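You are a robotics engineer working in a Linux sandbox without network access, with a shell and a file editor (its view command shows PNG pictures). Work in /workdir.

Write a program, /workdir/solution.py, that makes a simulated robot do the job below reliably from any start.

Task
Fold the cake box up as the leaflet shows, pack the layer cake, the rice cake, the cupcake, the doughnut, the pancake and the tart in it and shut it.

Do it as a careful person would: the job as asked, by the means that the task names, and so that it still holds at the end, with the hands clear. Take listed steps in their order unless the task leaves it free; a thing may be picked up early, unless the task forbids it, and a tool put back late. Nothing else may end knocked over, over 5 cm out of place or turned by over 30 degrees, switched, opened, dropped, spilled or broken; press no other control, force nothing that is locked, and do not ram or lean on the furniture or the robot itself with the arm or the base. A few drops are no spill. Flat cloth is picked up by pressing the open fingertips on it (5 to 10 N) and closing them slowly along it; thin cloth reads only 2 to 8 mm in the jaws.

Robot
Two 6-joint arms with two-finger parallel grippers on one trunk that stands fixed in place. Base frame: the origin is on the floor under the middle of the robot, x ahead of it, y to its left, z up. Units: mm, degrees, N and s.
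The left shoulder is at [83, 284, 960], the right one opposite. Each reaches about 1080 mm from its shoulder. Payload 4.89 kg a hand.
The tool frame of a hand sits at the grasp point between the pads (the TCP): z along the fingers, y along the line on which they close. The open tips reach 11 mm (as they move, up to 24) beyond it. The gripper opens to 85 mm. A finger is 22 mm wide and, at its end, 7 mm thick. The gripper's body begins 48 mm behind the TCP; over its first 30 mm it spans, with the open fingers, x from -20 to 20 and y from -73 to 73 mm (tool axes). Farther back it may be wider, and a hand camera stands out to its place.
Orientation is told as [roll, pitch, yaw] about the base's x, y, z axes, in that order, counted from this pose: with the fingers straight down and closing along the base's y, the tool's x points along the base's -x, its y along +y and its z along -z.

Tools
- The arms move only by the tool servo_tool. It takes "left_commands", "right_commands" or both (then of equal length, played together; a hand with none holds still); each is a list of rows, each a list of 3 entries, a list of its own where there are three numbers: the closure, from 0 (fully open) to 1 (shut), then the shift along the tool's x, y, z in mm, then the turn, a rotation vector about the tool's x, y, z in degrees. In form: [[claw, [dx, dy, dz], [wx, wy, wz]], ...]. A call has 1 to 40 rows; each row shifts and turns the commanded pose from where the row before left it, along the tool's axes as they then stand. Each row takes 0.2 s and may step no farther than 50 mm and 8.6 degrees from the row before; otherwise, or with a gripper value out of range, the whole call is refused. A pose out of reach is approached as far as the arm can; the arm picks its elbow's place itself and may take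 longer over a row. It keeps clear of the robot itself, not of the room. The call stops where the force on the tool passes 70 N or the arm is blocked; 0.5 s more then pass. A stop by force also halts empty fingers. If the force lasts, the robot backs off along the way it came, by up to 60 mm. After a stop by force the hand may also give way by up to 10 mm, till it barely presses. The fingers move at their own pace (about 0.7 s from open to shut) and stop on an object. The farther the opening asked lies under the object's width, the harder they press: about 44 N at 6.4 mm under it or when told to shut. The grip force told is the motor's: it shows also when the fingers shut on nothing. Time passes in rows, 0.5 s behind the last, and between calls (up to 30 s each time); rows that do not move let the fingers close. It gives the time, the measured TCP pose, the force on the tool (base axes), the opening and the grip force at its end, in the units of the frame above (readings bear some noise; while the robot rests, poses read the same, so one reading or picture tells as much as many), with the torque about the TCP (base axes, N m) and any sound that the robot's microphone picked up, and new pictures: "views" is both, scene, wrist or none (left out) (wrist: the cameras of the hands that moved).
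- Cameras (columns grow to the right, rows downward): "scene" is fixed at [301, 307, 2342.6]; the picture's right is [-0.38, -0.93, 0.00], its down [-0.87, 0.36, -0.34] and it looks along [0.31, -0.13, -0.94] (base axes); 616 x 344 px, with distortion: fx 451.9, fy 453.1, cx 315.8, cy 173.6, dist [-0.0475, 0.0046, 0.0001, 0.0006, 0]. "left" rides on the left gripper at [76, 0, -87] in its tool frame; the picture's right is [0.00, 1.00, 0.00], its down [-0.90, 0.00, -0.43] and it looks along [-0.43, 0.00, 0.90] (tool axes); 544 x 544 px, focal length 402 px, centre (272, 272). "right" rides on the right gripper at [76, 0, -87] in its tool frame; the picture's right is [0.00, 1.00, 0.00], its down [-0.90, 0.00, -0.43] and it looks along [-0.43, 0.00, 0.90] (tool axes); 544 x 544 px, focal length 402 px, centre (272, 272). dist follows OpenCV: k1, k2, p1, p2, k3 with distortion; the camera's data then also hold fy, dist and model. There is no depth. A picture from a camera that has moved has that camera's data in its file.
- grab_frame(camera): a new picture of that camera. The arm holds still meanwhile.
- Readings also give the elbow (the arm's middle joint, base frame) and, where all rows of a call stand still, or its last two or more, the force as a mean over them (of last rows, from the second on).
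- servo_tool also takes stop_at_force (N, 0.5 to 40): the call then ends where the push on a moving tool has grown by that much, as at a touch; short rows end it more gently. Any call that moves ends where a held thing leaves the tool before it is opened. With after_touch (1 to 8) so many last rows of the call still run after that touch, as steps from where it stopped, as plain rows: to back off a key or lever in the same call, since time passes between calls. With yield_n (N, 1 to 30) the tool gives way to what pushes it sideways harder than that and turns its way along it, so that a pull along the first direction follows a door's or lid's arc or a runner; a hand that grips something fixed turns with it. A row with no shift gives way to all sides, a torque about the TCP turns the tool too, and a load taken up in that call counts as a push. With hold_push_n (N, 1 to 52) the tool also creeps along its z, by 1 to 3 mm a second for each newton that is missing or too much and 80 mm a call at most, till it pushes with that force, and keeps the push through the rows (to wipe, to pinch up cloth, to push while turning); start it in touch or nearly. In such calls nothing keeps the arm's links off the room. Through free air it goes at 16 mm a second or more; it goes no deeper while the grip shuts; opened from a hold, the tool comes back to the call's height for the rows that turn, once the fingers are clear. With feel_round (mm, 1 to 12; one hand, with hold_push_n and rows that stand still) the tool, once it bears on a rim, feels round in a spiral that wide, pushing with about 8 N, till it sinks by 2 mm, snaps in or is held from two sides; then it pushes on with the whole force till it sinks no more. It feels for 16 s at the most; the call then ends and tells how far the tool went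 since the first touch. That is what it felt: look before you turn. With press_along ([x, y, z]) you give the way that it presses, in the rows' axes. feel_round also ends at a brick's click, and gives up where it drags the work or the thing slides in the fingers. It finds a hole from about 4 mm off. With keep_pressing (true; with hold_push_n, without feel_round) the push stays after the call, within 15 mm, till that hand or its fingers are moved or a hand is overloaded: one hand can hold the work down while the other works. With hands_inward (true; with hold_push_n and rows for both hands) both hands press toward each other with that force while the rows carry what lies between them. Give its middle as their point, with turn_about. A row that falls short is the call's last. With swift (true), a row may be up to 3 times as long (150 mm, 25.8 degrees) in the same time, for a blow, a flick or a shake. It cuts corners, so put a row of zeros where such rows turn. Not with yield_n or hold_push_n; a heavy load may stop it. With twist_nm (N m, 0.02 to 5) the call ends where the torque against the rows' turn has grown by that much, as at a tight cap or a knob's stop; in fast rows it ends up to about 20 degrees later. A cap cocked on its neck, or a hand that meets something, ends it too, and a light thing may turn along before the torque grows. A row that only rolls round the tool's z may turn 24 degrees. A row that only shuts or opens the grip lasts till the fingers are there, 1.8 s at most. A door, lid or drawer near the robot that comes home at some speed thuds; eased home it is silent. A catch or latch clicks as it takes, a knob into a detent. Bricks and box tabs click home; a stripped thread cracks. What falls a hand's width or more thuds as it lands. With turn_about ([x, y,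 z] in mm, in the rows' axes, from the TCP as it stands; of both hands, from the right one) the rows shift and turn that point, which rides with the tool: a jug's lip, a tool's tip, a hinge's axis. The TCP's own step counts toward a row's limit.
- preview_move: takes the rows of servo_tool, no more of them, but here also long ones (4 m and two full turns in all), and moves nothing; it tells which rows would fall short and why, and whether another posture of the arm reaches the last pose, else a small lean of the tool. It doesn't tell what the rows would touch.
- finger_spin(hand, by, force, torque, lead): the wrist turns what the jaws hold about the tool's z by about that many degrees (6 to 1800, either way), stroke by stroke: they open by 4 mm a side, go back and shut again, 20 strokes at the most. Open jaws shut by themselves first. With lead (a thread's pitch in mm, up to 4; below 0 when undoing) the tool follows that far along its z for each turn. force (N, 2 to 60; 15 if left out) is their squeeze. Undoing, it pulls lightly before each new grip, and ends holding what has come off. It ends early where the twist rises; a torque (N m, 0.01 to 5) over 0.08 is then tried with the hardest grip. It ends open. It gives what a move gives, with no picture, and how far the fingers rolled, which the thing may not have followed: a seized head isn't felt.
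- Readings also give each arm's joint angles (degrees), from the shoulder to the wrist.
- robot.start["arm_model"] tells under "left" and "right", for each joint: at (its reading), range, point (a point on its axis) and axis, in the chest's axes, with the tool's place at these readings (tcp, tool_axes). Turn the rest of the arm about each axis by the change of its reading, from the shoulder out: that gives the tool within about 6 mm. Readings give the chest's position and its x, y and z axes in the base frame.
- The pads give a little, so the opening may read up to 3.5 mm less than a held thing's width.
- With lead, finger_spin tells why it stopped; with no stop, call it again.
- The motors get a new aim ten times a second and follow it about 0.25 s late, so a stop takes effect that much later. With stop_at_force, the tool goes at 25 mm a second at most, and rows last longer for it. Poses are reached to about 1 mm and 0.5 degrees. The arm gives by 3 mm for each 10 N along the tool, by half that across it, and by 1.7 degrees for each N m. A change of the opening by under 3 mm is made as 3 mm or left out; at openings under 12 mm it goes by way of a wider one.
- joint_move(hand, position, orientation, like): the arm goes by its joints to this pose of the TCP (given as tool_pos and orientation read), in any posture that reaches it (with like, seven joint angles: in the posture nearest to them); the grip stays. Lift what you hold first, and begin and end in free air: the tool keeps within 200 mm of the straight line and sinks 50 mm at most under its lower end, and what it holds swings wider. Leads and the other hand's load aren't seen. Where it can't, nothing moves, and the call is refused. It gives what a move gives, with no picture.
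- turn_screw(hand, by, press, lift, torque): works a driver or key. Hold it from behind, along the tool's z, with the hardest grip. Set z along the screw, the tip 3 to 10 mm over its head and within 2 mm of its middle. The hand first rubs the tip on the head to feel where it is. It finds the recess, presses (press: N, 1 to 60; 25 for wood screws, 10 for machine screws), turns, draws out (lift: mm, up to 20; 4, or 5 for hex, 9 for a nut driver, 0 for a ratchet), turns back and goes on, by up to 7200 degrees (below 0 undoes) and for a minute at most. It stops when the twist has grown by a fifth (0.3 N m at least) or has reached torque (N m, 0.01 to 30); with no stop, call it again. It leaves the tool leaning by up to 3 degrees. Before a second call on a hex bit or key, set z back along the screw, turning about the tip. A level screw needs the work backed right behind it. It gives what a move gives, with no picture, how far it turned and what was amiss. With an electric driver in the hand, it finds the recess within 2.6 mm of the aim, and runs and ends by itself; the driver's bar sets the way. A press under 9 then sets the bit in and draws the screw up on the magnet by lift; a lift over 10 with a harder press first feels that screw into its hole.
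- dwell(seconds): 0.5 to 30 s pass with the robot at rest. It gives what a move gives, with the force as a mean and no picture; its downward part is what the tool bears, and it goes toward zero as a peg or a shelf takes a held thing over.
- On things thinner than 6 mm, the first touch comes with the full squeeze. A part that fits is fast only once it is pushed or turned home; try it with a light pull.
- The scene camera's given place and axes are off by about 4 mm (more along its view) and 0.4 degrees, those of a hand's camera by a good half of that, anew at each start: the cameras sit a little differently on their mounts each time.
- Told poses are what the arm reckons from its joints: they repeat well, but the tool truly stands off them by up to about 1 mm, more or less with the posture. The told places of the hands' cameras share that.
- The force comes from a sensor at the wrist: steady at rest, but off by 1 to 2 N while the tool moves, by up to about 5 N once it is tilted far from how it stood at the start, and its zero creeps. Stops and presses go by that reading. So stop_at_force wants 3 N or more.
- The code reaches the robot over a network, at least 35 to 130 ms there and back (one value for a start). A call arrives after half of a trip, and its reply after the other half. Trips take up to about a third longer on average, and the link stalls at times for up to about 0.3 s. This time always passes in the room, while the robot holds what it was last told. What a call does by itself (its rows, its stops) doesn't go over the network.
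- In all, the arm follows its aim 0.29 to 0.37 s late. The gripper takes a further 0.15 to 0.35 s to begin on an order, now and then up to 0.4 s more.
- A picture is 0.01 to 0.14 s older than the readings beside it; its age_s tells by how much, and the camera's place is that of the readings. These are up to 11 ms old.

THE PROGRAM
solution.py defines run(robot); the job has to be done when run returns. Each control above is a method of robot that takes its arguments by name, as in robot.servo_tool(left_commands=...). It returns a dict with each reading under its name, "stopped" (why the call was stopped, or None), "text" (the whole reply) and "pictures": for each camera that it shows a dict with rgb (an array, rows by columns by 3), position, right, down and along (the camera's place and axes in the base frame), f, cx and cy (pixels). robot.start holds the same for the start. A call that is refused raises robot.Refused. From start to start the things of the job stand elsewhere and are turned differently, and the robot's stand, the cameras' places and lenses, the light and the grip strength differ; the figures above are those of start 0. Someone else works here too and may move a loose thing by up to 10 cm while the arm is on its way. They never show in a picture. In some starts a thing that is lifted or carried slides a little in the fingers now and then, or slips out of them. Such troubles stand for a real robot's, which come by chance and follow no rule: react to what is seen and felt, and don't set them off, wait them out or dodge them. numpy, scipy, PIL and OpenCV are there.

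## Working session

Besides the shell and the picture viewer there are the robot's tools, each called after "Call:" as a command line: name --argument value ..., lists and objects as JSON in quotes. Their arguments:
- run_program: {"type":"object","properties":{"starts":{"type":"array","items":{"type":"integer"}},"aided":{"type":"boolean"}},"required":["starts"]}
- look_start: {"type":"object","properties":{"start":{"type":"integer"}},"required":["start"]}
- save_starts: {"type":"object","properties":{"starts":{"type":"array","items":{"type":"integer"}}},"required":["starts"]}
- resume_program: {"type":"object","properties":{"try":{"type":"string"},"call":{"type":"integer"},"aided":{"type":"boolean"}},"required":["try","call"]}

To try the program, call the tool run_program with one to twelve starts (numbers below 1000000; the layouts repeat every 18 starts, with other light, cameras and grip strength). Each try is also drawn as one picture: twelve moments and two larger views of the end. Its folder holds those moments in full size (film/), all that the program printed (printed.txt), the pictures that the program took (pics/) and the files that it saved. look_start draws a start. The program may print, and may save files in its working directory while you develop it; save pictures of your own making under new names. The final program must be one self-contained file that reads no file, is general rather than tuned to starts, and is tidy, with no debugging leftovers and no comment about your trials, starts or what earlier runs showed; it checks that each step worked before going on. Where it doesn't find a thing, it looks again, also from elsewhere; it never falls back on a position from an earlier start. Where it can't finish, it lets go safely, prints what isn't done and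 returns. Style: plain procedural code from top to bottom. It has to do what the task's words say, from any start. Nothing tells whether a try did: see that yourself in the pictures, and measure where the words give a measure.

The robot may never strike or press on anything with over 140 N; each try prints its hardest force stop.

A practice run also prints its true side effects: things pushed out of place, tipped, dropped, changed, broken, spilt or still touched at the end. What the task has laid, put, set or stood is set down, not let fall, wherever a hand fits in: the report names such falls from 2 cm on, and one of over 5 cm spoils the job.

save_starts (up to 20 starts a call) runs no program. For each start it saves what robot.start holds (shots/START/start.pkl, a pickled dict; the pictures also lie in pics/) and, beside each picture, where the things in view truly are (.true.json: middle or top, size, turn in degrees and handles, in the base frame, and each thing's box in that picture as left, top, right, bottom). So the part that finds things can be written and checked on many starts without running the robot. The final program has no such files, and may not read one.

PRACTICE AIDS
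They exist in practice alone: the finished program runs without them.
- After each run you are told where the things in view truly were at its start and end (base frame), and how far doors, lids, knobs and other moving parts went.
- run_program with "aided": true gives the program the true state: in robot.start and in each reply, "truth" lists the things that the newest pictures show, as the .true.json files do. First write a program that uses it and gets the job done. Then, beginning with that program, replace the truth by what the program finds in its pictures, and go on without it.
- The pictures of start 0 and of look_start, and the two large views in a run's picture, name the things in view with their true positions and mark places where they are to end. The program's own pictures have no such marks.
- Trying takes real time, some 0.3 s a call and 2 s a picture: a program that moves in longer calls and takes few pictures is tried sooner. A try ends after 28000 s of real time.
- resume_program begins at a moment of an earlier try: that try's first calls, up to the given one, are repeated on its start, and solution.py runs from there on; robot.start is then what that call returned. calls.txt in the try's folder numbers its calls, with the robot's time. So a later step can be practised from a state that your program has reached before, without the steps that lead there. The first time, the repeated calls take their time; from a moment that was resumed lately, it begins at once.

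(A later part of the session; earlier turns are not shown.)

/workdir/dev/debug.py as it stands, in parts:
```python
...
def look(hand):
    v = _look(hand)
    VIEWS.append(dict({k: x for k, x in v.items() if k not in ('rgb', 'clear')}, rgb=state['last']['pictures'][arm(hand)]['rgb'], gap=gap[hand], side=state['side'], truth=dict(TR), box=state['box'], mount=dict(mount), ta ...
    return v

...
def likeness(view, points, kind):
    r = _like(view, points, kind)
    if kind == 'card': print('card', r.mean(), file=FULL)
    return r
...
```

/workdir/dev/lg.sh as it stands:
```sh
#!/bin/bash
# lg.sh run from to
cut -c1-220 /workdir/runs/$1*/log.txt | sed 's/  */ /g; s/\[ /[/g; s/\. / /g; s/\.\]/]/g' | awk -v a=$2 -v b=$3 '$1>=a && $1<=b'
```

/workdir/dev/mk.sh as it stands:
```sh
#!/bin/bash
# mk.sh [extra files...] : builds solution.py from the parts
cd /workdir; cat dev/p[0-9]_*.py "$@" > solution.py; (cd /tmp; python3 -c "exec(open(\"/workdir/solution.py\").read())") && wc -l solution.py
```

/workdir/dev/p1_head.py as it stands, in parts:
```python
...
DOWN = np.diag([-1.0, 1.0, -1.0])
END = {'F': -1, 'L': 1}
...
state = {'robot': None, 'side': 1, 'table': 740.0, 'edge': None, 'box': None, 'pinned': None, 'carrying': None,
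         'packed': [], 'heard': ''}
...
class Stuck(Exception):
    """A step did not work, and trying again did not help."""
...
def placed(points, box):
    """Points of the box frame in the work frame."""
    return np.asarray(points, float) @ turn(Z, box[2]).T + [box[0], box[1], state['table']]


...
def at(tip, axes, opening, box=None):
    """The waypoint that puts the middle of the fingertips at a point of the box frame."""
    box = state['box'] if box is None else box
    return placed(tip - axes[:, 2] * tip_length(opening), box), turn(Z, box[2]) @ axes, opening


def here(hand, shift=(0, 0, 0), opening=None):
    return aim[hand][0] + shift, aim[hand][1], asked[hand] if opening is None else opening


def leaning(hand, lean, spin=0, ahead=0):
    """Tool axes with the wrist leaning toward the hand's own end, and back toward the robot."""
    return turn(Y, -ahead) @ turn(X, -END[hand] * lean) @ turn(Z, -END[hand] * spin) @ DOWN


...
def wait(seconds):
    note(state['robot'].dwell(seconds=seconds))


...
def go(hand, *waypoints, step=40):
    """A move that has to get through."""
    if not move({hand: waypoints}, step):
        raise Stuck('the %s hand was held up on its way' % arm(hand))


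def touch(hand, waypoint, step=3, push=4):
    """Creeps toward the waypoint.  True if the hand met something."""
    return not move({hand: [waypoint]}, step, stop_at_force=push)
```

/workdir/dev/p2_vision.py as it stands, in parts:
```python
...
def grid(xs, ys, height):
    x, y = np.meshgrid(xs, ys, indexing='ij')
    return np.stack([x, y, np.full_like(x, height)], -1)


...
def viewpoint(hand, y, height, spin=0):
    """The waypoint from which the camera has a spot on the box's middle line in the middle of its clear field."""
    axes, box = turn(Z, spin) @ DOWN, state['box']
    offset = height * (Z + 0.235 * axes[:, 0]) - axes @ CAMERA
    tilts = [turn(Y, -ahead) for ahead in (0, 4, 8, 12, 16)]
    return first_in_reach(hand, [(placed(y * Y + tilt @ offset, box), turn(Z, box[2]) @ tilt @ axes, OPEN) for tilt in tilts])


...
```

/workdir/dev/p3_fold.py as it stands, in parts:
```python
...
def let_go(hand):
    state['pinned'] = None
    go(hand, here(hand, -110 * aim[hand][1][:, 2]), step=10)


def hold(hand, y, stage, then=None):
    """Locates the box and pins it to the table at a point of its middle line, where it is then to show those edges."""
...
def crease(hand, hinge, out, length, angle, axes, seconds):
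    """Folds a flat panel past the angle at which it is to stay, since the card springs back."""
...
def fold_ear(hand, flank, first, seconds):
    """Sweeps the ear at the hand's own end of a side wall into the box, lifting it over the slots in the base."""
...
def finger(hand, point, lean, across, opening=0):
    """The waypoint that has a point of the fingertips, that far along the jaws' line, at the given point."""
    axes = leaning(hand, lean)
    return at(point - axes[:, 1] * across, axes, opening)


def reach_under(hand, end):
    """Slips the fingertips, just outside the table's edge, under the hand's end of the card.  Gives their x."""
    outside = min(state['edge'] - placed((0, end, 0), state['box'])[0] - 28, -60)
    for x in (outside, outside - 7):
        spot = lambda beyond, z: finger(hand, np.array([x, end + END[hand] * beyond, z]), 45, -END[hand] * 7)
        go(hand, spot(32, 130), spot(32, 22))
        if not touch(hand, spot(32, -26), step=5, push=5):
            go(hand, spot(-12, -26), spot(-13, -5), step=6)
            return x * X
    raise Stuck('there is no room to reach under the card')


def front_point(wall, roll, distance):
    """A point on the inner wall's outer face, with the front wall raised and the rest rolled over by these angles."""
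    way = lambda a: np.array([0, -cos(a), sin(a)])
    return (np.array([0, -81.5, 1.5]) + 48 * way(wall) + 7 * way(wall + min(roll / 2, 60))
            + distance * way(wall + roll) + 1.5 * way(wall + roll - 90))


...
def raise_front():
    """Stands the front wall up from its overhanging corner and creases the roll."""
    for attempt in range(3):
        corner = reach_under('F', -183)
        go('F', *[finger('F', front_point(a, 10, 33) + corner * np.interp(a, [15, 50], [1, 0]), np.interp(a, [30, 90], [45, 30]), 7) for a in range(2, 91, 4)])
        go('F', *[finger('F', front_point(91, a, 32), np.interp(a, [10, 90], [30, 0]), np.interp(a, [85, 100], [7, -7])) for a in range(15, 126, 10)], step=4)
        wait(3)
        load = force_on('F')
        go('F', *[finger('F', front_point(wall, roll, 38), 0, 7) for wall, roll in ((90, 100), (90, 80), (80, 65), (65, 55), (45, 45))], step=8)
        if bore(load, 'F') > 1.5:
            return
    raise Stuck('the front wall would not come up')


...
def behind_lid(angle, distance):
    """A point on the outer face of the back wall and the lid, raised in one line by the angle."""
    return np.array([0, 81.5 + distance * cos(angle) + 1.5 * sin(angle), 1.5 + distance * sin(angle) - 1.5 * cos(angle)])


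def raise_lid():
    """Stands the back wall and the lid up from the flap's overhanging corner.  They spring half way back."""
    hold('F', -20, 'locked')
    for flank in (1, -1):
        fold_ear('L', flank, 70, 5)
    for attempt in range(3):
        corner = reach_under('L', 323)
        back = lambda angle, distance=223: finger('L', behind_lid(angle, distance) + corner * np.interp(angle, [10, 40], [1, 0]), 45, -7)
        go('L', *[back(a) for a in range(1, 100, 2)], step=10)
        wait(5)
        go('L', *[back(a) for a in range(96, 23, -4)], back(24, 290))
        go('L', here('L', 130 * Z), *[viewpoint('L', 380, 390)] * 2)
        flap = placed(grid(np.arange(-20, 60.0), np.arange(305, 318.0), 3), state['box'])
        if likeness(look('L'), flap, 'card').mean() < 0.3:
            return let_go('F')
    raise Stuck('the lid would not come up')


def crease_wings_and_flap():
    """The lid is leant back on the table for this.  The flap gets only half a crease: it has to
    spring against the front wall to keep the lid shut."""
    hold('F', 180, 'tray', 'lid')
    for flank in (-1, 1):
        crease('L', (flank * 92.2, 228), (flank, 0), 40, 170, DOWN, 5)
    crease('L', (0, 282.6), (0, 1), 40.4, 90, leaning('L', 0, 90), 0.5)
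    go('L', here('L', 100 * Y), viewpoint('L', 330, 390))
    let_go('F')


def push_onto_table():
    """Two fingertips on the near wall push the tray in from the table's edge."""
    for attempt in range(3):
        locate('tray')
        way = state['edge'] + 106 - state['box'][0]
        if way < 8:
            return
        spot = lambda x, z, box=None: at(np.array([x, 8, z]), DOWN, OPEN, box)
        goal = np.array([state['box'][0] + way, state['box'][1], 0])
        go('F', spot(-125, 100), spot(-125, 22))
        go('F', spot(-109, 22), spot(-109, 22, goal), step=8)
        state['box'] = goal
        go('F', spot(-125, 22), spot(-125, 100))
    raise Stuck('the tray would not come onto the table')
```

```bash
cd /workdir; dev/lg.sh 055_start11 152 216; echo; dev/lg.sh 055_start14 144 200
```

```text
152 349.4 raise_lid/fold_ear [649 -49 -2] F[0.5 -24.2 7.4][-3.8 1.4 40 ] g31.7/6.8 L[-63 107 12.9][0.3 -0.1 -0.3] g0.0/34.2 fw=89 iw=84 lbe=88 lfe=90 rfe=90 rs=90 wt=95
153 352.8 raise_lid/fold_ear [649 -49 -2] F[0.5 -24.3 7.4][-3.8 0.3 40.5] g31.7/7.4 L[-70.9 49 21.9][0.5 0.7 -0.3] g0.0/33.6 fw=89 iw=84 lbe=159 lfe=90 ls=90 rfe=90 wt=95
154 358.4 fold_ear/wait [649 -49 -2] F[0.5 -24.3 7.3][-4 0.5 40.2] g31.7/7.8 L[-70.8 49 21.9][0.6 0.4 0.2] g0.0/34.2 fw=89 iw=84 lbe=159 lfe=90 ls=90 rfe=90 wt=95
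155 360.6 raise_lid/fold_ear [649 -49 -2] F[0.5 -24.3 7.4][-3.8 0.6 39.7] g31.7/7.6 L[-65.4 111 84.8][0.1 0.1 -0.2] g0.0/33.8 fw=89 iw=84 lbe=95 lfe=90 ls=90 rfe=90 rs=90 wt=95
156 362.0 bore/wait [649 -49 -2] F[0.5 -24.3 7.3][-4.2 0.3 40 ] g31.7/8.2 L[-65.6 110.9 84.6][-0.1 0.3 -0.4] g0.0/33.7 fw=89 iw=84 lbe=95 lfe=90 ls=90 rfe=90 rs=90 wt=95
157 364.8 raise_lid/reach_unde [649 -49 -2] F[0.5 -24.2 7.3][-4.2 0.7 40.4] g31.7/7.0 L[-84.5 359.1 15.4][-0.4 1.1 0.6] g0.0/33.6 fw=89 iw=84 lfe=90 ls=90 rfe=90 rs=90 wt=95
158 367.5 reach_unde/touch [649 -49 -2] F[0.5 -24.3 7.3][-4.2 0.1 40.3] g31.7/7.7 L[-85.8 360.5 -31.1][-1 1.1 1.2] g0.0/33.7 fw=89 iw=84 lfe=90 ls=90 rfe=90 rs=90 wt=95
159 370.6 raise_lid/reach_unde [649 -49 -2] F[0.5 -24.3 7.3][-3.8 0.4 40.1] g31.7/7.7 L[-85.7 314.7 -10.1][-1.1 1.4 0.1] g0.0/33.6 fw=89 iw=84 lfe=90 ls=90 rfe=90 rs=90 wt=95
160 379.9 raise_lid [676 -58 -23] F[1.5 -25.3 7.8][19.6 7.3 39.5] g31.2/1.3 L[-13.2 139.9 211.3][-17.2 8.6 0.4] g0.0/33.6 fw=89 iw=85 lfe=90 ls=90 lf=-4 rfe=90 rs=90 wt=95
161 382.8 raise_lid [674 -59 -23] F[1 -25 6.9][8.3 3 41 ] g31.7/5.0 L[-5.4 53.6 215.1][-0.9 1.7 0.7] g0.0/34.2 fw=89 iw=84 lfe=90 ls=90 rfe=90 rs=90 wt=95
162 388.4 raise_lid/wait [674 -59 -23] F[0.9 -25 6.9][8 3.1 40.9] g31.7/5.4 L[-4.4 53.5 215.6][-0.6 1.7 0.9] g0.0/34.1 fw=89 iw=84 lfe=90 ls=90 rfe=90 rs=90 wt=95
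163 393.3 raise_lid [674 -59 -23] F[0.9 -24.9 7 ][8.6 -0.7 40.3] g31.7/5.4 L[-45.7 351.9 112.2][-0.3 0.8 -0.1] g0.0/33.9 fw=89 iw=84 lbe=94 lfe=90 ls=90 rfe=90 rs=90 wt=95
164 396.4 raise_lid [673 -59 -22] F[0.9 -24.9 7.1][8.4 0.8 39.6] g31.7/5.2 L[-14.9 379.2 291.7][-0.1 0.2 -0.3] g84.7/0.1 fw=89 iw=84 lbe=94 lfe=90 ls=90 rfe=90 rs=90 wt=95
166 397.8 raise_lid/let_go [667 -69 -20] F[-6.9 -44 23.9][0.3 1.1 -0.6] g29.7/0.0 L[-14.4 379.2 291.2][-0.2 0.1 -0.4] g84.7/0.1 fw=89 iw=84 lbe=94 lfe=90 ls=90 rfe=90 rs=90 wt=95
167 400.3 raise_lid/let_go [667 -69 -20] F[-2.9 -78.7 89 ][0.3 0.6 -1.3] g29.7/0.1 L[-14.4 379.1 291.2][-0 0.4 0.1] g84.7/0.0 fw=89 iw=84 lfe=90 ls=90 rbe=96 rfe=90 rs=90 wt=95
168 404.5 locate/look_over_ [667 -69 -20] F[-14.6 -50.6 292.2][-0 0.2 0.2] g85.1/0.1 L[-15 209.7 292.2][-0.4 0.1 0 ] g84.7/0.1 fw=89 iw=84 lfe=90 ls=90 l=15 wt=95
171 408.1 crease_win/hold [667 -69 -20] F[-0.1 150.3 57.4][-0.1 0.8 -0.3] g29.7/0.1 L[-98.1 206 292 ][-0.4 0.1 0 ] g84.7/0.1 bw=29 lbe=94 ls=90 l=15 rbe=96
172 411.3 hold/touch [675 -48 -20] F[0.4 176.5 8.8][-0.2 1 0.8] g29.9/0.1 L[-97.9 205.8 291.9][-0.1 0.5 0 ] g84.7/0.1 bw=28 lbe=94 ls=90 l=10 rbe=95
173 413.2 crease_win/hold [675 -48 -20] F[0.7 176.2 7.9][-5.5 -3.6 39.6] g31.7/6.7 L[-98.6 205 292.5][-0.4 0.6 0 ] g84.7/0.0 bw=28 lbe=94 ls=90 l=10 rbe=95
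175 417.2 crease/pry_up [675 -48 -20] F[-1.4 173.7 7.9][-6.6 -4 40.1] g30.8/9.0 L[-150.3 225.1 10.2][0.1 0.1 -0.1] g0.0/33.8 bw=28 lbe=94 ls=90 l=10 rbe=95
176 419.0 pry_up/touch [675 -48 -20] F[-1.4 173.7 7.9][-6.8 -4.2 40.4] g30.8/8.6 L[-150.4 227 0.1][-0.2 -0.2 1 ] g0.0/34.4 bw=28 lbe=94 ls=90 l=10 rbe=95
177 420.2 pry_up/touch [675 -48 -20] F[-1.4 173.7 7.9][-6.3 -3.9 39.9] g30.8/8.4 L[-148.3 226.5 0.3][0.2 -0 0.4] g0.0/33.6 bw=28 lbe=94 ls=90 l=10 rbe=95
178 424.8 crease/pry_up [675 -48 -20] F[-1.4 173.7 7.9][-6.1 -3.5 39.5] g30.8/7.4 L[-138 228.8 20.7][-15.7 1.5 2.1] g0.0/32.0 bw=28 lbe=94 llw=31 ls=90 l=10 rbe=95
179 425.8 crease/pry_up [675 -48 -20] F[-1.4 173.7 7.9][-6.1 -3.5 40 ] g30.8/8.4 L[-155 228.3 21.7][0 0.5 -0.2] g0.0/34.0 bw=28 lbe=94 llw=10 ls=90 l=10 rbe=95
180 432.7 crease_win/crease [676 -48 -20] F[-1.4 173.7 8 ][-6.1 -3.7 39.9] g30.8/8.3 L[-75.3 228.1 10 ][1 -0.4 4.7] g0.0/31.9 bw=28 lbe=94 llw=166 ls=90 l=10 rbe=95
181 438.3 crease/wait [676 -48 -20] F[-1.4 173.7 8 ][-5.8 -3.4 40 ] g30.8/7.4 L[-75.4 228.2 9.6][0.8 -0.1 4.1] g0.0/31.8 bw=28 lbe=94 llw=167 ls=90 l=10 rbe=95
182 440.6 crease_win/crease [676 -48 -20] F[-1.4 173.7 8 ][-5.9 -3.5 40 ] g30.8/7.6 L[-124.9 228.8 70.4][-0.3 0.6 0 ] g0.0/33.9 bw=28 lbe=94 llw=98 ls=90 l=10 rbe=95
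183 441.9 bore/wait [676 -48 -20] F[-1.4 173.7 7.9][-5.9 -4 40.3] g30.8/8.2 L[-124.8 228.7 70.4][-0.3 0.5 -0.2] g0.0/33.9 bw=28 lbe=94 llw=98 ls=90 l=10 rbe=95
184 444.4 crease/pry_up [676 -48 -20] F[-1.6 173.7 7.9][-4.6 -3.3 40 ] g31.7/6.9 L[149.4 227.6 9.6][-0.2 0.2 -0.2] g0.0/34.1 bw=28 lbe=94 llw=98 ls=90 l=10 rbe=95
185 446.3 pry_up/touch [676 -48 -20] F[-1.6 173.7 7.7][-4.7 -3 39.8] g31.7/6.8 L[149.7 226.9 0.4][0 -0.1 0.5] g0.0/33.7 bw=28 lbe=94 llw=98 ls=90 l=10 rbe=95
186 448.5 pry_up/touch [676 -48 -20] F[-1.6 173.7 7.7][-4.9 -2.6 39.5] g31.7/7.8 L[142 228.1 0.4][0.1 0.3 0.1] g0.0/32.0 bw=28 lbe=94 llw=98 ls=90 l=10 rbe=95
187 453.0 crease/pry_up [676 -48 -20] F[-1.6 173.7 7.7][-5.9 -2.6 39.8] g31.7/7.8 L[131.4 228.4 27.7][13.4 1.6 5.7] g0.0/31.9 bw=28 lbe=94 llw=98 ls=90 l=10 rbe=95 rlw=43
188 454.1 crease/pry_up [676 -48 -20] F[-1.6 173.7 7.7][-5.5 -3.2 40 ] g31.7/7.1 L[148.5 227.3 22.1][-0.4 0.3 0.1] g0.0/33.6 bw=28 lbe=94 llw=98 ls=90 l=10 rbe=95 rlw=18
189 461.0 crease_win/crease [676 -48 -20] F[-1.6 173.7 7.7][-5.3 -2.6 39.6] g31.7/7.8 L[70.5 227.5 8.7][2.4 0.1 2.9] g0.0/32.1 bw=28 lbe=94 llw=98 ls=90 l=10 rbe=95 rlw=170
190 466.5 crease/wait [676 -48 -20] F[-1.6 173.7 7.7][-5.2 -2.7 39.6] g31.7/7.9 L[70.3 227.6 8.5][2.4 -0.1 2.9] g0.0/31.2 bw=28 lbe=94 llw=98 ls=90 l=10 rbe=95 rlw=170
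191 468.6 crease_win/crease [676 -48 -20] F[-1.6 173.7 7.7][-5 -2.8 39.1] g31.7/7.6 L[117.6 227.2 69.6][-0.4 0.2 0 ] g0.0/33.7 bw=28 lbe=94 llw=98 ls=90 l=10 rbe=95 rlw=100
192 470.0 bore/wait [676 -48 -20] F[-1.6 173.7 7.7][-5.3 -2.6 40 ] g31.7/7.5 L[117.3 227.6 70.6][-0.5 0.7 -0.2] g0.0/34.0 bw=28 lbe=94 llw=98 ls=90 l=10 rbe=95 rlw=100
193 473.4 crease/pry_up [676 -48 -20] F[-1.6 173.7 7.7][-5.1 -2.5 39.8] g31.7/7.0 L[-0.7 340.3 10.7][0.2 0.1 -0.5] g0.0/33.6 bw=28 lbe=94 llw=98 l=10 rbe=95 rlw=100
194 475.1 pry_up/touch [676 -48 -20] F[-1.6 173.7 7.7][-5.2 -2.4 39.9] g31.7/7.4 L[-0.6 340.4 0.4][-0.2 -0.8 1.5] g0.0/33.1 bw=28 lbe=94 llw=98 l=10 rbe=95 rlw=100
195 477.2 pry_up/touch [676 -48 -20] F[-1.6 173.7 7.7][-5.3 -2.8 39.6] g31.7/7.0 L[-0.2 333.7 0.5][-0.5 0.6 -0.1] g0.0/33.6 bw=28 lbe=94 llw=98 l=10 rbe=95 rlw=100
196 481.7 crease/pry_up [676 -48 -20] F[-1.6 173.7 7.6][-4.9 -3 39.8] g31.7/7.7 L[0.1 324.3 25.8][-1.3 15.4 6.1] g0.0/32.2 bw=28 lbe=94 llw=98 l=10 lf=40 rbe=95 rlw=100
197 482.8 crease/pry_up [676 -48 -20] F[-1.6 173.7 7.7][-4.8 -3.4 39.9] g31.7/7.3 L[0.1 340.1 22.1][-0.4 0.1 -0.3] g0.0/33.6 bw=28 lbe=94 llw=98 l=10 lf=17 rbe=95 rlw=100
198 487.1 crease_win/crease [676 -48 -20] F[-1.6 173.7 7.7][-5 -2.7 39.7] g31.7/7.3 L[-0.1 293.7 32.4][0.9 4.2 -1.9] g0.0/31.7 bw=28 lbe=94 llw=98 l=10 lf=93 rbe=95 rlw=100
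199 488.2 crease/wait [676 -48 -20] F[-1.6 173.7 7.7][-4.9 -3.1 39.6] g31.7/7.8 L[-0.2 293.6 32.4][1.2 4 -2 ] g0.0/32.0 bw=28 lbe=94 llw=98 l=10 lf=93 rbe=95 rlw=100
200 490.5 crease_win/crease [676 -48 -20] F[-1.6 173.7 7.7][-5 -2.3 39.3] g31.7/7.4 L[-0.7 309.6 70.4][-0.1 0.1 -0.5] g0.0/34.0 bw=28 lbe=94 llw=98 l=10 lf=48 rbe=95 rlw=100
201 491.8 bore/wait [676 -48 -20] F[-1.6 173.7 7.7][-4.8 -2.8 39.5] g31.7/7.1 L[-0.7 309.5 70.3][-0 0.1 -0.7] g0.0/33.6 bw=28 lbe=94 llw=98 l=10 lf=48 rbe=95 rlw=100
202 495.5 crease_win [676 -48 -20] F[-1.6 173.7 7.7][-4.6 -2.3 39.3] g31.7/7.4 L[-16 331 291.5][-0.6 0.5 -0.6] g84.7/0.0 bw=28 lbe=94 llw=98 ls=90 l=10 lf=48 rbe=95 rlw=100
203 496.9 crease_win/let_go [669 -67 -20] F[-1.9 151.7 21.6][0.1 0.1 -0.8] g29.7/0.3 L[-15.2 331.5 290.8][-0.3 0.1 0.1] g84.7/0.0 bw=26 lbe=94 llw=98 ls=90 l=10 lf=48 rbe=95 rlw=100
204 499.2 crease_win/let_go [667 -71 -20] F[-0.6 118.8 87.7][-0 0.4 -1 ] g29.7/0.1 L[-15.1 331.5 290.7][-0.2 0.2 -0.3] g84.7/0.0 bw=26 lbe=94 llw=98 l=11 lf=48 rbe=95 rlw=100 rs=90
205 503.4 locate/look_over_ [667 -71 -20] F[-15.6 -50.4 291.5][-0.2 0.3 -0.2] g84.7/0.0 L[-16 211.2 291.4][-0.2 0.7 0 ] g84.7/0.0 fw=89 iw=84 lfe=90 llw=98 l=11 lf=48 rlw=100 wt=95
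208 505.8 push_onto_ [667 -71 -20] F[-125.9 8.2 21.7][-0.8 0 0.6] g84.7/0.0 L[-13.1 217.6 291.6][-0.1 0.1 0.2] g84.7/0.0 bw=26 fw=89 iw=84 lbe=94 lfe=90 ls=90 lf=48 wt=95
209 508.3 push_onto_ [710 -76 -6] F[-67.5 -15.8 21.4][-0.7 -0.1 0.3] g84.7/0.1 L[-13.1 217.6 291.5][-0.4 0.5 0 ] g84.7/0.0 bw=27 fw=89 iw=84 lbe=94 lfe=90 ls=90 lf=48 wt=95
210 509.6 push_onto_ [710 -76 -6] F[-125.8 7.5 99 ][-0.1 0.5 0.1] g84.7/0.1 L[21.2 209.2 291.4][-0.3 0.2 0 ] g84.7/0.0 fw=89 iw=84 lbe=94 lfe=90 llw=98 ls=90 lf=48 wt=95
211 511.6 locate/look_over_ [710 -76 -6] F[-16 -50.7 291.4][-0.3 0.2 0 ] g84.7/0.1 L[-15.3 211.5 292 ][0 0.4 -0.2] g84.7/0.1 fw=89 iw=84 lfe=90 llw=98 l=12 lf=48 rlw=100 wt=95
214 513.0 locate/look_over_ [710 -76 -6] F[-15.7 -50.4 291.3][-0.2 0.5 0.1] g84.7/0.1 L[-16.2 209.8 292.2][-0.3 0.5 0.2] g84.7/0.2 fw=89 iw=84 lfe=90 llw=98 l=12 lf=48 rlw=100 wt=95

144 343.9 bore/wait [651 -61 -1] F[1.3 -24 7.9][-4.9 0.7 40.6] g31.4/6.7 L[-65.5 110.9 85.6][-0.5 -0.8 -0.9] g0.0/21.5 fw=89 iw=85 lfe=90 ls=90 rbe=95 rfe=90 rs=90 wt=94
145 346.6 raise_lid/reach_unde [651 -61 -1] F[1.3 -24 7.8][-4.8 -1.2 40.3] g31.4/7.7 L[-82.4 359.3 16.8][-1.6 -0.3 -0.8] g0.0/21.0 fw=89 iw=85 lfe=90 ls=90 rfe=90 rs=90 wt=94
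146 349.3 reach_unde/touch [651 -61 -1] F[1.4 -24 7.8][-4.6 -1.4 40.4] g31.4/5.9 L[-82.9 359.4 -31.4][-0.5 -0.1 -0.3] g0.0/21.3 fw=89 iw=85 lfe=90 ls=90 rfe=90 rs=90 wt=94
147 352.5 raise_lid/reach_unde [651 -61 -1] F[1.4 -24 7.8][-4.2 -1.3 39.9] g31.4/6.4 L[-82.6 314.4 -10.8][-2.6 0.1 -1.6] g0.0/21.4 fw=89 iw=85 lfe=90 ls=90 rfe=90 rs=90 wt=94
148 361.9 raise_lid [655 -62 -4] F[1.7 -24.1 7.6][-1.8 0.9 41.3] g32.0/6.1 L[-0.1 138.1 213.3][-0.9 0.5 -2.4] g0.0/21.6 fw=89 iw=85 lfe=90 ls=90 lf=2 rfe=90 rs=90 wt=94
149 365.6 raise_lid [655 -62 -4] F[1.6 -24.1 7.7][-2.9 0.6 42 ] g31.4/6.9 L[0.1 53.4 216.6][-1 -0.2 -1.1] g0.0/21.3 fw=89 iw=85 lfe=90 ls=90 lf=2 rfe=90 rs=90 wt=94
150 371.1 raise_lid/wait [655 -62 -4] F[1.6 -24.1 7.6][-2.8 -1.1 40.6] g31.7/6.0 L[-0.1 53.2 216.6][-1.1 0.4 -1.5] g0.0/21.7 fw=89 iw=85 lfe=90 ls=90 lf=2 rfe=90 rs=90 wt=94
151 376.7 raise_lid [655 -62 -4] F[1.7 -24 7.7][-2.5 0.7 40.5] g32.0/6.2 L[-43.2 352 112.1][-1.4 -0.8 -1.3] g0.0/20.8 fw=89 iw=85 lbe=97 lfe=90 ls=90 rfe=90 rs=90 wt=94
152 379.7 raise_lid [656 -62 -4] F[1.7 -24.1 7.7][-2.4 1.5 41.1] g31.4/5.9 L[-14.3 380.1 290.7][0 -0.8 -1.6] g84.8/0.0 fw=89 iw=85 lbe=97 lfe=90 ls=90 rfe=90 rs=90 wt=94
154 381.2 raise_lid/let_go [653 -69 -4] F[-1.5 -46.9 27.4][-0.2 -0.7 -1 ] g29.4/0.1 L[-13.3 380.4 290.2][0 -1.4 -1.2] g84.8/0.0 fw=89 iw=85 lbe=97 lfe=90 ls=90 rfe=90 rs=90 wt=94
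155 383.3 raise_lid/let_go [653 -69 -4] F[2.4 -79.5 87.6][-0.3 -0 -1.2] g29.4/0.0 L[-13.2 380.3 290.2][0.1 -1.5 -1.2] g84.8/0.1 fw=89 iw=85 lbe=97 lfe=90 ls=90 rfe=90 rs=90 wt=94
156 387.6 locate/look_over_ [653 -69 -4] F[-15.2 -49.7 292.5][0.1 -0.6 -0.3] g85.1/0.0 L[-15.3 210.5 292.3][0.3 -0.1 -0.4] g84.8/0.1 fw=89 iw=85 rfe=90 wt=94
159 391.6 crease_win/hold [653 -69 -4] F[0.6 150.1 57.9][0.3 -0.4 -0.3] g30.4/0.0 L[-27.9 217.4 292.3][-0 -0.9 -0.3] g84.8/0.1 bw=38 lbe=97 rbe=95 rs=90
160 394.9 hold/touch [654 -53 -4] F[0.6 176 8.7][0.4 0.1 1.2] g30.4/0.1 L[-27.8 217.4 292.3][0.2 -1.1 -0.6] g84.8/0.0 bw=36 lbe=96 rbe=94 rs=90
161 396.8 crease_win/hold [654 -52 -4] F[1.3 175.8 7.6][-7 -4.9 41.1] g32.0/9.5 L[-28.7 217.1 293.2][0.1 -0.9 -0.6] g84.8/0.1 bw=36 lbe=96 ls=90 rbe=94
163 400.3 crease/pry_up [654 -52 -4] F[-0.4 173.9 7.6][-6.8 -4.8 41 ] g32.0/9.1 L[-152.4 224.2 10.9][-0.1 0.1 -0.4] g0.0/21.0 bw=36 lbe=96 ls=90 rbe=94
164 402.5 pry_up/touch [654 -52 -4] F[-0.4 173.9 7.6][-6.6 -4.8 40.7] g32.0/9.2 L[-149.8 228.1 -8 ][-0.5 0.3 -0.2] g0.0/21.7 bw=36 lbe=96 ls=90 rbe=94
165 404.5 pry_up/touch [654 -52 -4] F[-0.4 173.9 7.6][-6.8 -4.9 41 ] g32.0/9.7 L[-143.6 228.1 -8.1][-2.5 -0.1 -1 ] g0.0/17.0 bw=36 lbe=96 ls=90 rbe=94
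166 409.7 crease/pry_up [656 -52 -4] F[-0.2 174 8 ][-2.7 -2.7 38.9] g30.7/6.0 L[-135.1 229.2 14.4][-18.9 4.5 5.4] g0.0/17.1 bw=36 lbe=96 rbe=94 rlw=34 rs=90
167 410.9 crease/pry_up [656 -52 -4] F[-0.2 174 8 ][-3.6 -2.9 39.7] g30.7/6.4 L[-150.7 228.4 22 ][0.1 -0.8 -0.9] g0.0/21.6 bw=36 lbe=96 rbe=94 rlw=14 rs=90
168 417.8 crease_win/crease [656 -52 -4] F[-0.2 174.1 8 ][-2.9 -2.3 39.6] g30.7/5.3 L[-72.5 227.5 9.5][-2.1 -1.2 2.4] g0.0/17.2 bw=36 lbe=96 rbe=94 rlw=168 rs=90
169 423.4 crease/wait [656 -52 -4] F[-0.2 174.1 8 ][-2.8 -2.3 39.3] g30.7/5.6 L[-72.4 227.5 9.3][-1.9 -1.6 2.3] g0.0/16.7 bw=36 lbe=96 rbe=94 rlw=169 rs=90
170 425.7 crease_win/crease [656 -52 -4] F[-0.2 174.1 8 ][-2.6 -2.6 39.2] g30.7/5.6 L[-120.3 228.1 70.5][-0.1 -0.4 -0.2] g0.0/21.4 bw=36 lbe=96 rbe=94 rlw=99 rs=90
171 427.0 bore/wait [656 -52 -4] F[-0.2 174.1 8 ][-2.3 -2.7 39.5] g30.7/5.4 L[-120.3 228 70.4][-0.4 -0.4 -0.5] g0.0/21.2 bw=36 lbe=96 rbe=94 rlw=99 rs=90
172 430.2 crease/pry_up [656 -52 -4] F[-0.3 174 7.9][-0.8 -2.5 39 ] g31.4/5.9 L[150.3 228.1 11.8][-0.5 -0.5 -0.4] g0.0/21.2 bw=36 lbe=96 rbe=94 rlw=99 rs=90
173 432.1 pry_up/touch [656 -52 -4] F[-0.2 174 7.9][-1.4 -1.9 39 ] g31.4/5.7 L[150.8 228.1 0.4][-0.2 -0 0.4] g0.0/21.3 bw=36 lbe=96 rbe=94 rlw=99 rs=90
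174 434.1 pry_up/touch [656 -52 -4] F[-0.2 174 7.9][-1.3 -2.1 38.9] g31.4/5.6 L[144.2 227.9 0.6][-0.1 -0.6 0.1] g0.0/21.8 bw=36 lbe=96 rbe=94 rlw=99 rs=90
175 438.7 crease/pry_up [656 -52 -4] F[-0.3 174 7.9][-2.8 -2.4 39.7] g31.4/5.8 L[134.7 228.9 26.5][14.5 1.6 4.6] g0.0/17.4 bw=36 lbe=96 llw=40 rbe=94 rlw=99 rs=90
176 439.8 crease/pry_up [656 -52 -4] F[-0.3 174 7.9][-2.5 -2.1 39.7] g31.4/5.8 L[151 228.3 22.1][-0.5 -0.8 -0.9] g0.0/21.1 bw=36 lbe=96 llw=16 rbe=94 rlw=99 rs=90
177 446.8 crease_win/crease [656 -52 -4] F[-0.3 174 7.9][-2.7 -1.8 39.2] g31.4/5.9 L[73.2 228.3 9.4][2.8 -0.1 2.6] g0.0/17.5 bw=36 lbe=96 llw=169 rbe=94 rlw=99 rs=90
178 452.3 crease/wait [656 -52 -4] F[-0.3 174 7.9][-2.2 -1.9 39.7] g31.4/5.8 L[73.1 228.5 8.9][2.1 0.9 2.3] g0.0/16.6 bw=36 lbe=96 llw=170 rbe=94 rlw=99 rs=90
179 454.4 crease_win/crease [656 -52 -4] F[-0.3 174 7.9][-2.7 -2.1 39.4] g31.4/5.3 L[120.1 228.6 69.8][-0.6 -0.2 -1.4] g0.0/22.1 bw=36 lbe=96 llw=100 rbe=94 rlw=99 rs=90
180 455.8 bore/wait [656 -52 -4] F[-0.3 174 7.9][-2.5 -1.9 39.3] g31.4/5.7 L[119.9 228.1 70.3][-0.5 0.2 -1.8] g0.0/21.4 bw=36 lbe=96 llw=100 rbe=94 rlw=99 rs=90
181 459.3 crease/pry_up [656 -52 -4] F[-0.3 174 7.9][-2.2 -2.2 39.5] g31.4/5.3 L[0.6 341.2 9.7][0.5 -1 -0.7] g0.0/21.1 bw=36 lbe=96 llw=100 rbe=94 rlw=99 rs=90
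182 460.9 pry_up/touch [656 -52 -4] F[-0.3 174 7.9][-2.5 -2 39.3] g31.4/5.9 L[0.4 341.6 0.5][-0.6 0.7 0.6] g0.0/21.3 bw=36 lbe=96 llw=100 rbe=94 rlw=99 rs=90
183 463.4 pry_up/touch [656 -52 -4] F[-0.3 174 7.9][-2.8 -2 39.4] g31.4/5.9 L[0.3 332.8 0.4][-1.1 1.6 0.6] g0.0/16.7 bw=36 lbe=96 llw=100 rbe=94 rlw=99 rs=90
184 467.9 crease/pry_up [656 -52 -4] F[-0.3 174 7.9][-2.2 -3 39.4] g31.4/5.9 L[0.4 323.4 26.3][-3 16.5 7.9] g0.0/16.7 bw=36 lbe=96 llw=100 lf=42 rbe=94 rlw=99 rs=90
185 469.1 crease/pry_up [656 -52 -4] F[-0.3 174 7.9][-2.5 -2.7 39.4] g31.4/5.9 L[-0.3 339.7 22.1][-0.8 -0.5 -0.4] g0.0/21.6 bw=36 lbe=96 llw=100 lf=17 rbe=94 rlw=99 rs=90
186 473.4 crease_win/crease [656 -52 -4] F[-0.3 174 7.9][-2.3 -2.9 39.2] g31.4/5.5 L[-0.4 292.4 32.8][-0.3 3.1 -2 ] g0.0/17.2 bw=36 lbe=96 llw=100 lf=94 rbe=94 rlw=99 rs=90
187 474.4 crease/wait [656 -52 -4] F[-0.3 174 7.9][-2.4 -2.4 39.2] g31.4/6.0 L[-0.4 292.2 32.8][-0.3 3.5 -1.7] g0.0/17.2 bw=36 lbe=96 llw=100 lf=94 rbe=94 rlw=99 rs=90
188 476.8 crease_win/crease [656 -52 -4] F[-0.3 174 7.9][-2.4 -2.4 39.4] g31.4/6.2 L[0.1 308.5 70.3][-0.3 -0.5 -1.1] g0.0/21.6 bw=36 lbe=96 llw=100 lf=49 rbe=94 rlw=99 rs=90
189 478.1 bore/wait [656 -52 -4] F[-0.3 174 7.9][-2.3 -2.7 39.3] g31.4/6.0 L[-0.1 308.5 70.1][-0.2 -0.2 -1.1] g0.0/21.5 bw=36 lbe=96 llw=100 lf=49 rbe=94 rlw=99 rs=90
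190 481.9 crease_win [656 -52 -4] F[-0.3 174 7.9][-3.2 -2.2 39.5] g31.4/5.5 L[-16.5 330.2 292.2][0 -0.5 -2.2] g84.5/0.1 bw=36 lbe=96 llw=100 lf=49 rbe=94 rlw=99 rs=90
191 483.4 crease_win/let_go [655 -59 -4] F[-2.6 153.1 21.8][0.5 -0.4 -1 ] g32.0/1.3 L[-15.5 331.1 291 ][-0.1 -0.3 -1.4] g84.5/0.1 bw=35 lbe=96 llw=100 lf=48 rbe=94 rlw=99 rs=90
192 485.7 crease_win/let_go [655 -59 -4] F[0.3 119.2 86.7][0.3 -0.1 -1.3] g29.4/0.0 L[-15.5 331.1 291.1][0.4 -0.1 -1.6] g84.5/0.0 bw=35 iw=85 lbe=96 ls=90 rbe=94 rs=90 wt=94
193 490.0 locate/look_over_ [655 -59 -4] F[-16.1 -50.2 292.5][0.2 -0.5 0.2] g85.1/0.1 L[-16.4 211.2 292 ][0.1 0.1 -1.6] g84.5/0.0 fw=89 iw=85 lfe=90 ls=90 rfe=90 rlw=99 rs=90 wt=94
196 491.8 locate/look_over_ [655 -59 -4] F[-30.2 -50.4 352.3][0.3 -0.3 -0.2] g85.1/0.0 L[-30.7 210.9 351.8][-0.2 -0 -1.5] g84.5/0.1 fw=89 iw=85 lfe=90 ls=90 rfe=90 rlw=99 rs=90 wt=94
199 493.7 locate/look_over_ [655 -59 -4] F[-7.1 -50.8 252.4][0.1 -0.5 0.3] g85.1/0.1 L[-7.6 210.5 252 ][0.2 0.4 -0.8] g84.5/0.0 fw=89 iw=85 lfe=90 ls=90 rfe=90 rlw=99 rs=90 wt=94
```

View /workdir/runs/055_start14/film.png

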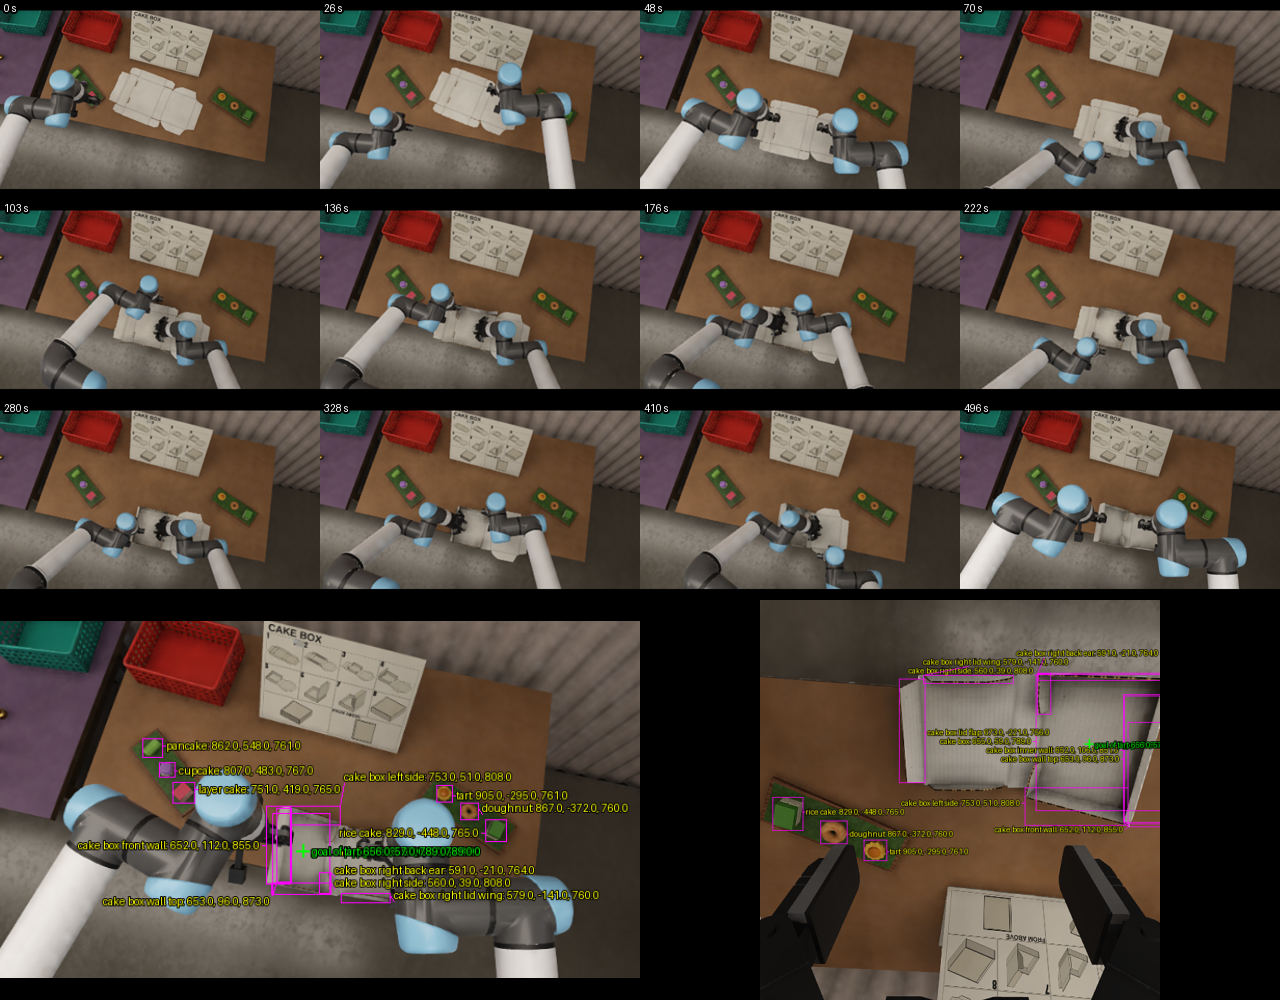

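```bash
cd /workdir; python3 - <<'E'
import re
p='dev/p3_fold.py'; s=open(p).read()
old=s[s.index('def reach_under(hand, end):'):s.index('def front_point(')]
new='''def reach_under(hand, outside, end):
    """Slips the fingertips under an end of the card, at an x outside the table's edge.  Gives the x that was free."""
    for x in (outside, outside - 7):
        spot = lambda beyond, z: finger(hand, np.array([x, end + END[hand] * beyond, z]), 45, -END[hand] * 7)
        go(hand, spot(32, 130), spot(32, 22))
        if not touch(hand, spot(32, -26), step=5, push=5):
            go(hand, spot(-12, -26), spot(-13, -5), step=6)
            return x * X
    raise Stuck('there is no room to reach under the card')


'''
s=s.replace(old,new)
s=s.replace("corner = reach_under('F', -183)","corner = reach_under('F', min(state['edge'] - placed((0, -183, 0), state['box'])[0] - 28, -60), -183)")
old=s[s.index('def raise_lid():'):s.index('def push_onto_table(')]
new='''def raise_lid():
    """Stands the back wall and the lid up from under the overhanging wing.  They spring half way back."""
    hold('F', -20, 'locked')
    for flank in (1, -1):
        fold_ear('L', flank, 70, 5)
    for attempt in range(3):
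        wing = reach_under('L', -112, 273.5)
        back = lambda angle, distance=179: finger('L', behind_lid(angle, distance) + wing, 45, -7)
        go('L', *[back(a) for a in range(0, 100, 3)], step=10)
        wait(5)
        go('L', *[back(a) for a in range(96, 23, -4)], back(24, 260))
        go('L', here('L', 130 * Z), *[viewpoint('L', 380, 390)] * 2)
        flap = placed(grid(np.arange(-20, 60.0), np.arange(305, 318.0), 3), state['box'])
        if likeness(look('L'), flap, 'card').mean() < 0.3:
            return let_go('F')
    raise Stuck('the lid would not come up')


def crease_wings_and_flap():
    """The box is rocked onto its lid for this, and back onto its base afterwards.  The flap gets
    only half a crease: it has to spring against the front wall to keep the lid shut."""
    hold('F', 180, 'tray', 'lid')
    for flank in (-1, 1):
        crease('L', (flank * 92.2, 228), (flank, 0), 40, 170, DOWN, 5)
    crease('L', (0, 282.6), (0, 1), 40.4, 90, leaning('L', 0, 90), 0.5)
    go('L', here('L', 100 * Y), viewpoint('L', 330, 390))
    let_go('F')
    over_base = lambda z: at(np.array([0, 20, z]), leaning('F', 0, 90), 0)
    go('F', here('F', 70 * Z), over_base(170), over_base(70))
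    touch('F', over_base(6), step=4)
    go('F', over_base(170))


'''
s=s.replace(old,new)
open(p,'w').write(s)
E
dev/mk.sh dev/debug.py
```

```text
1196 solution.py
```

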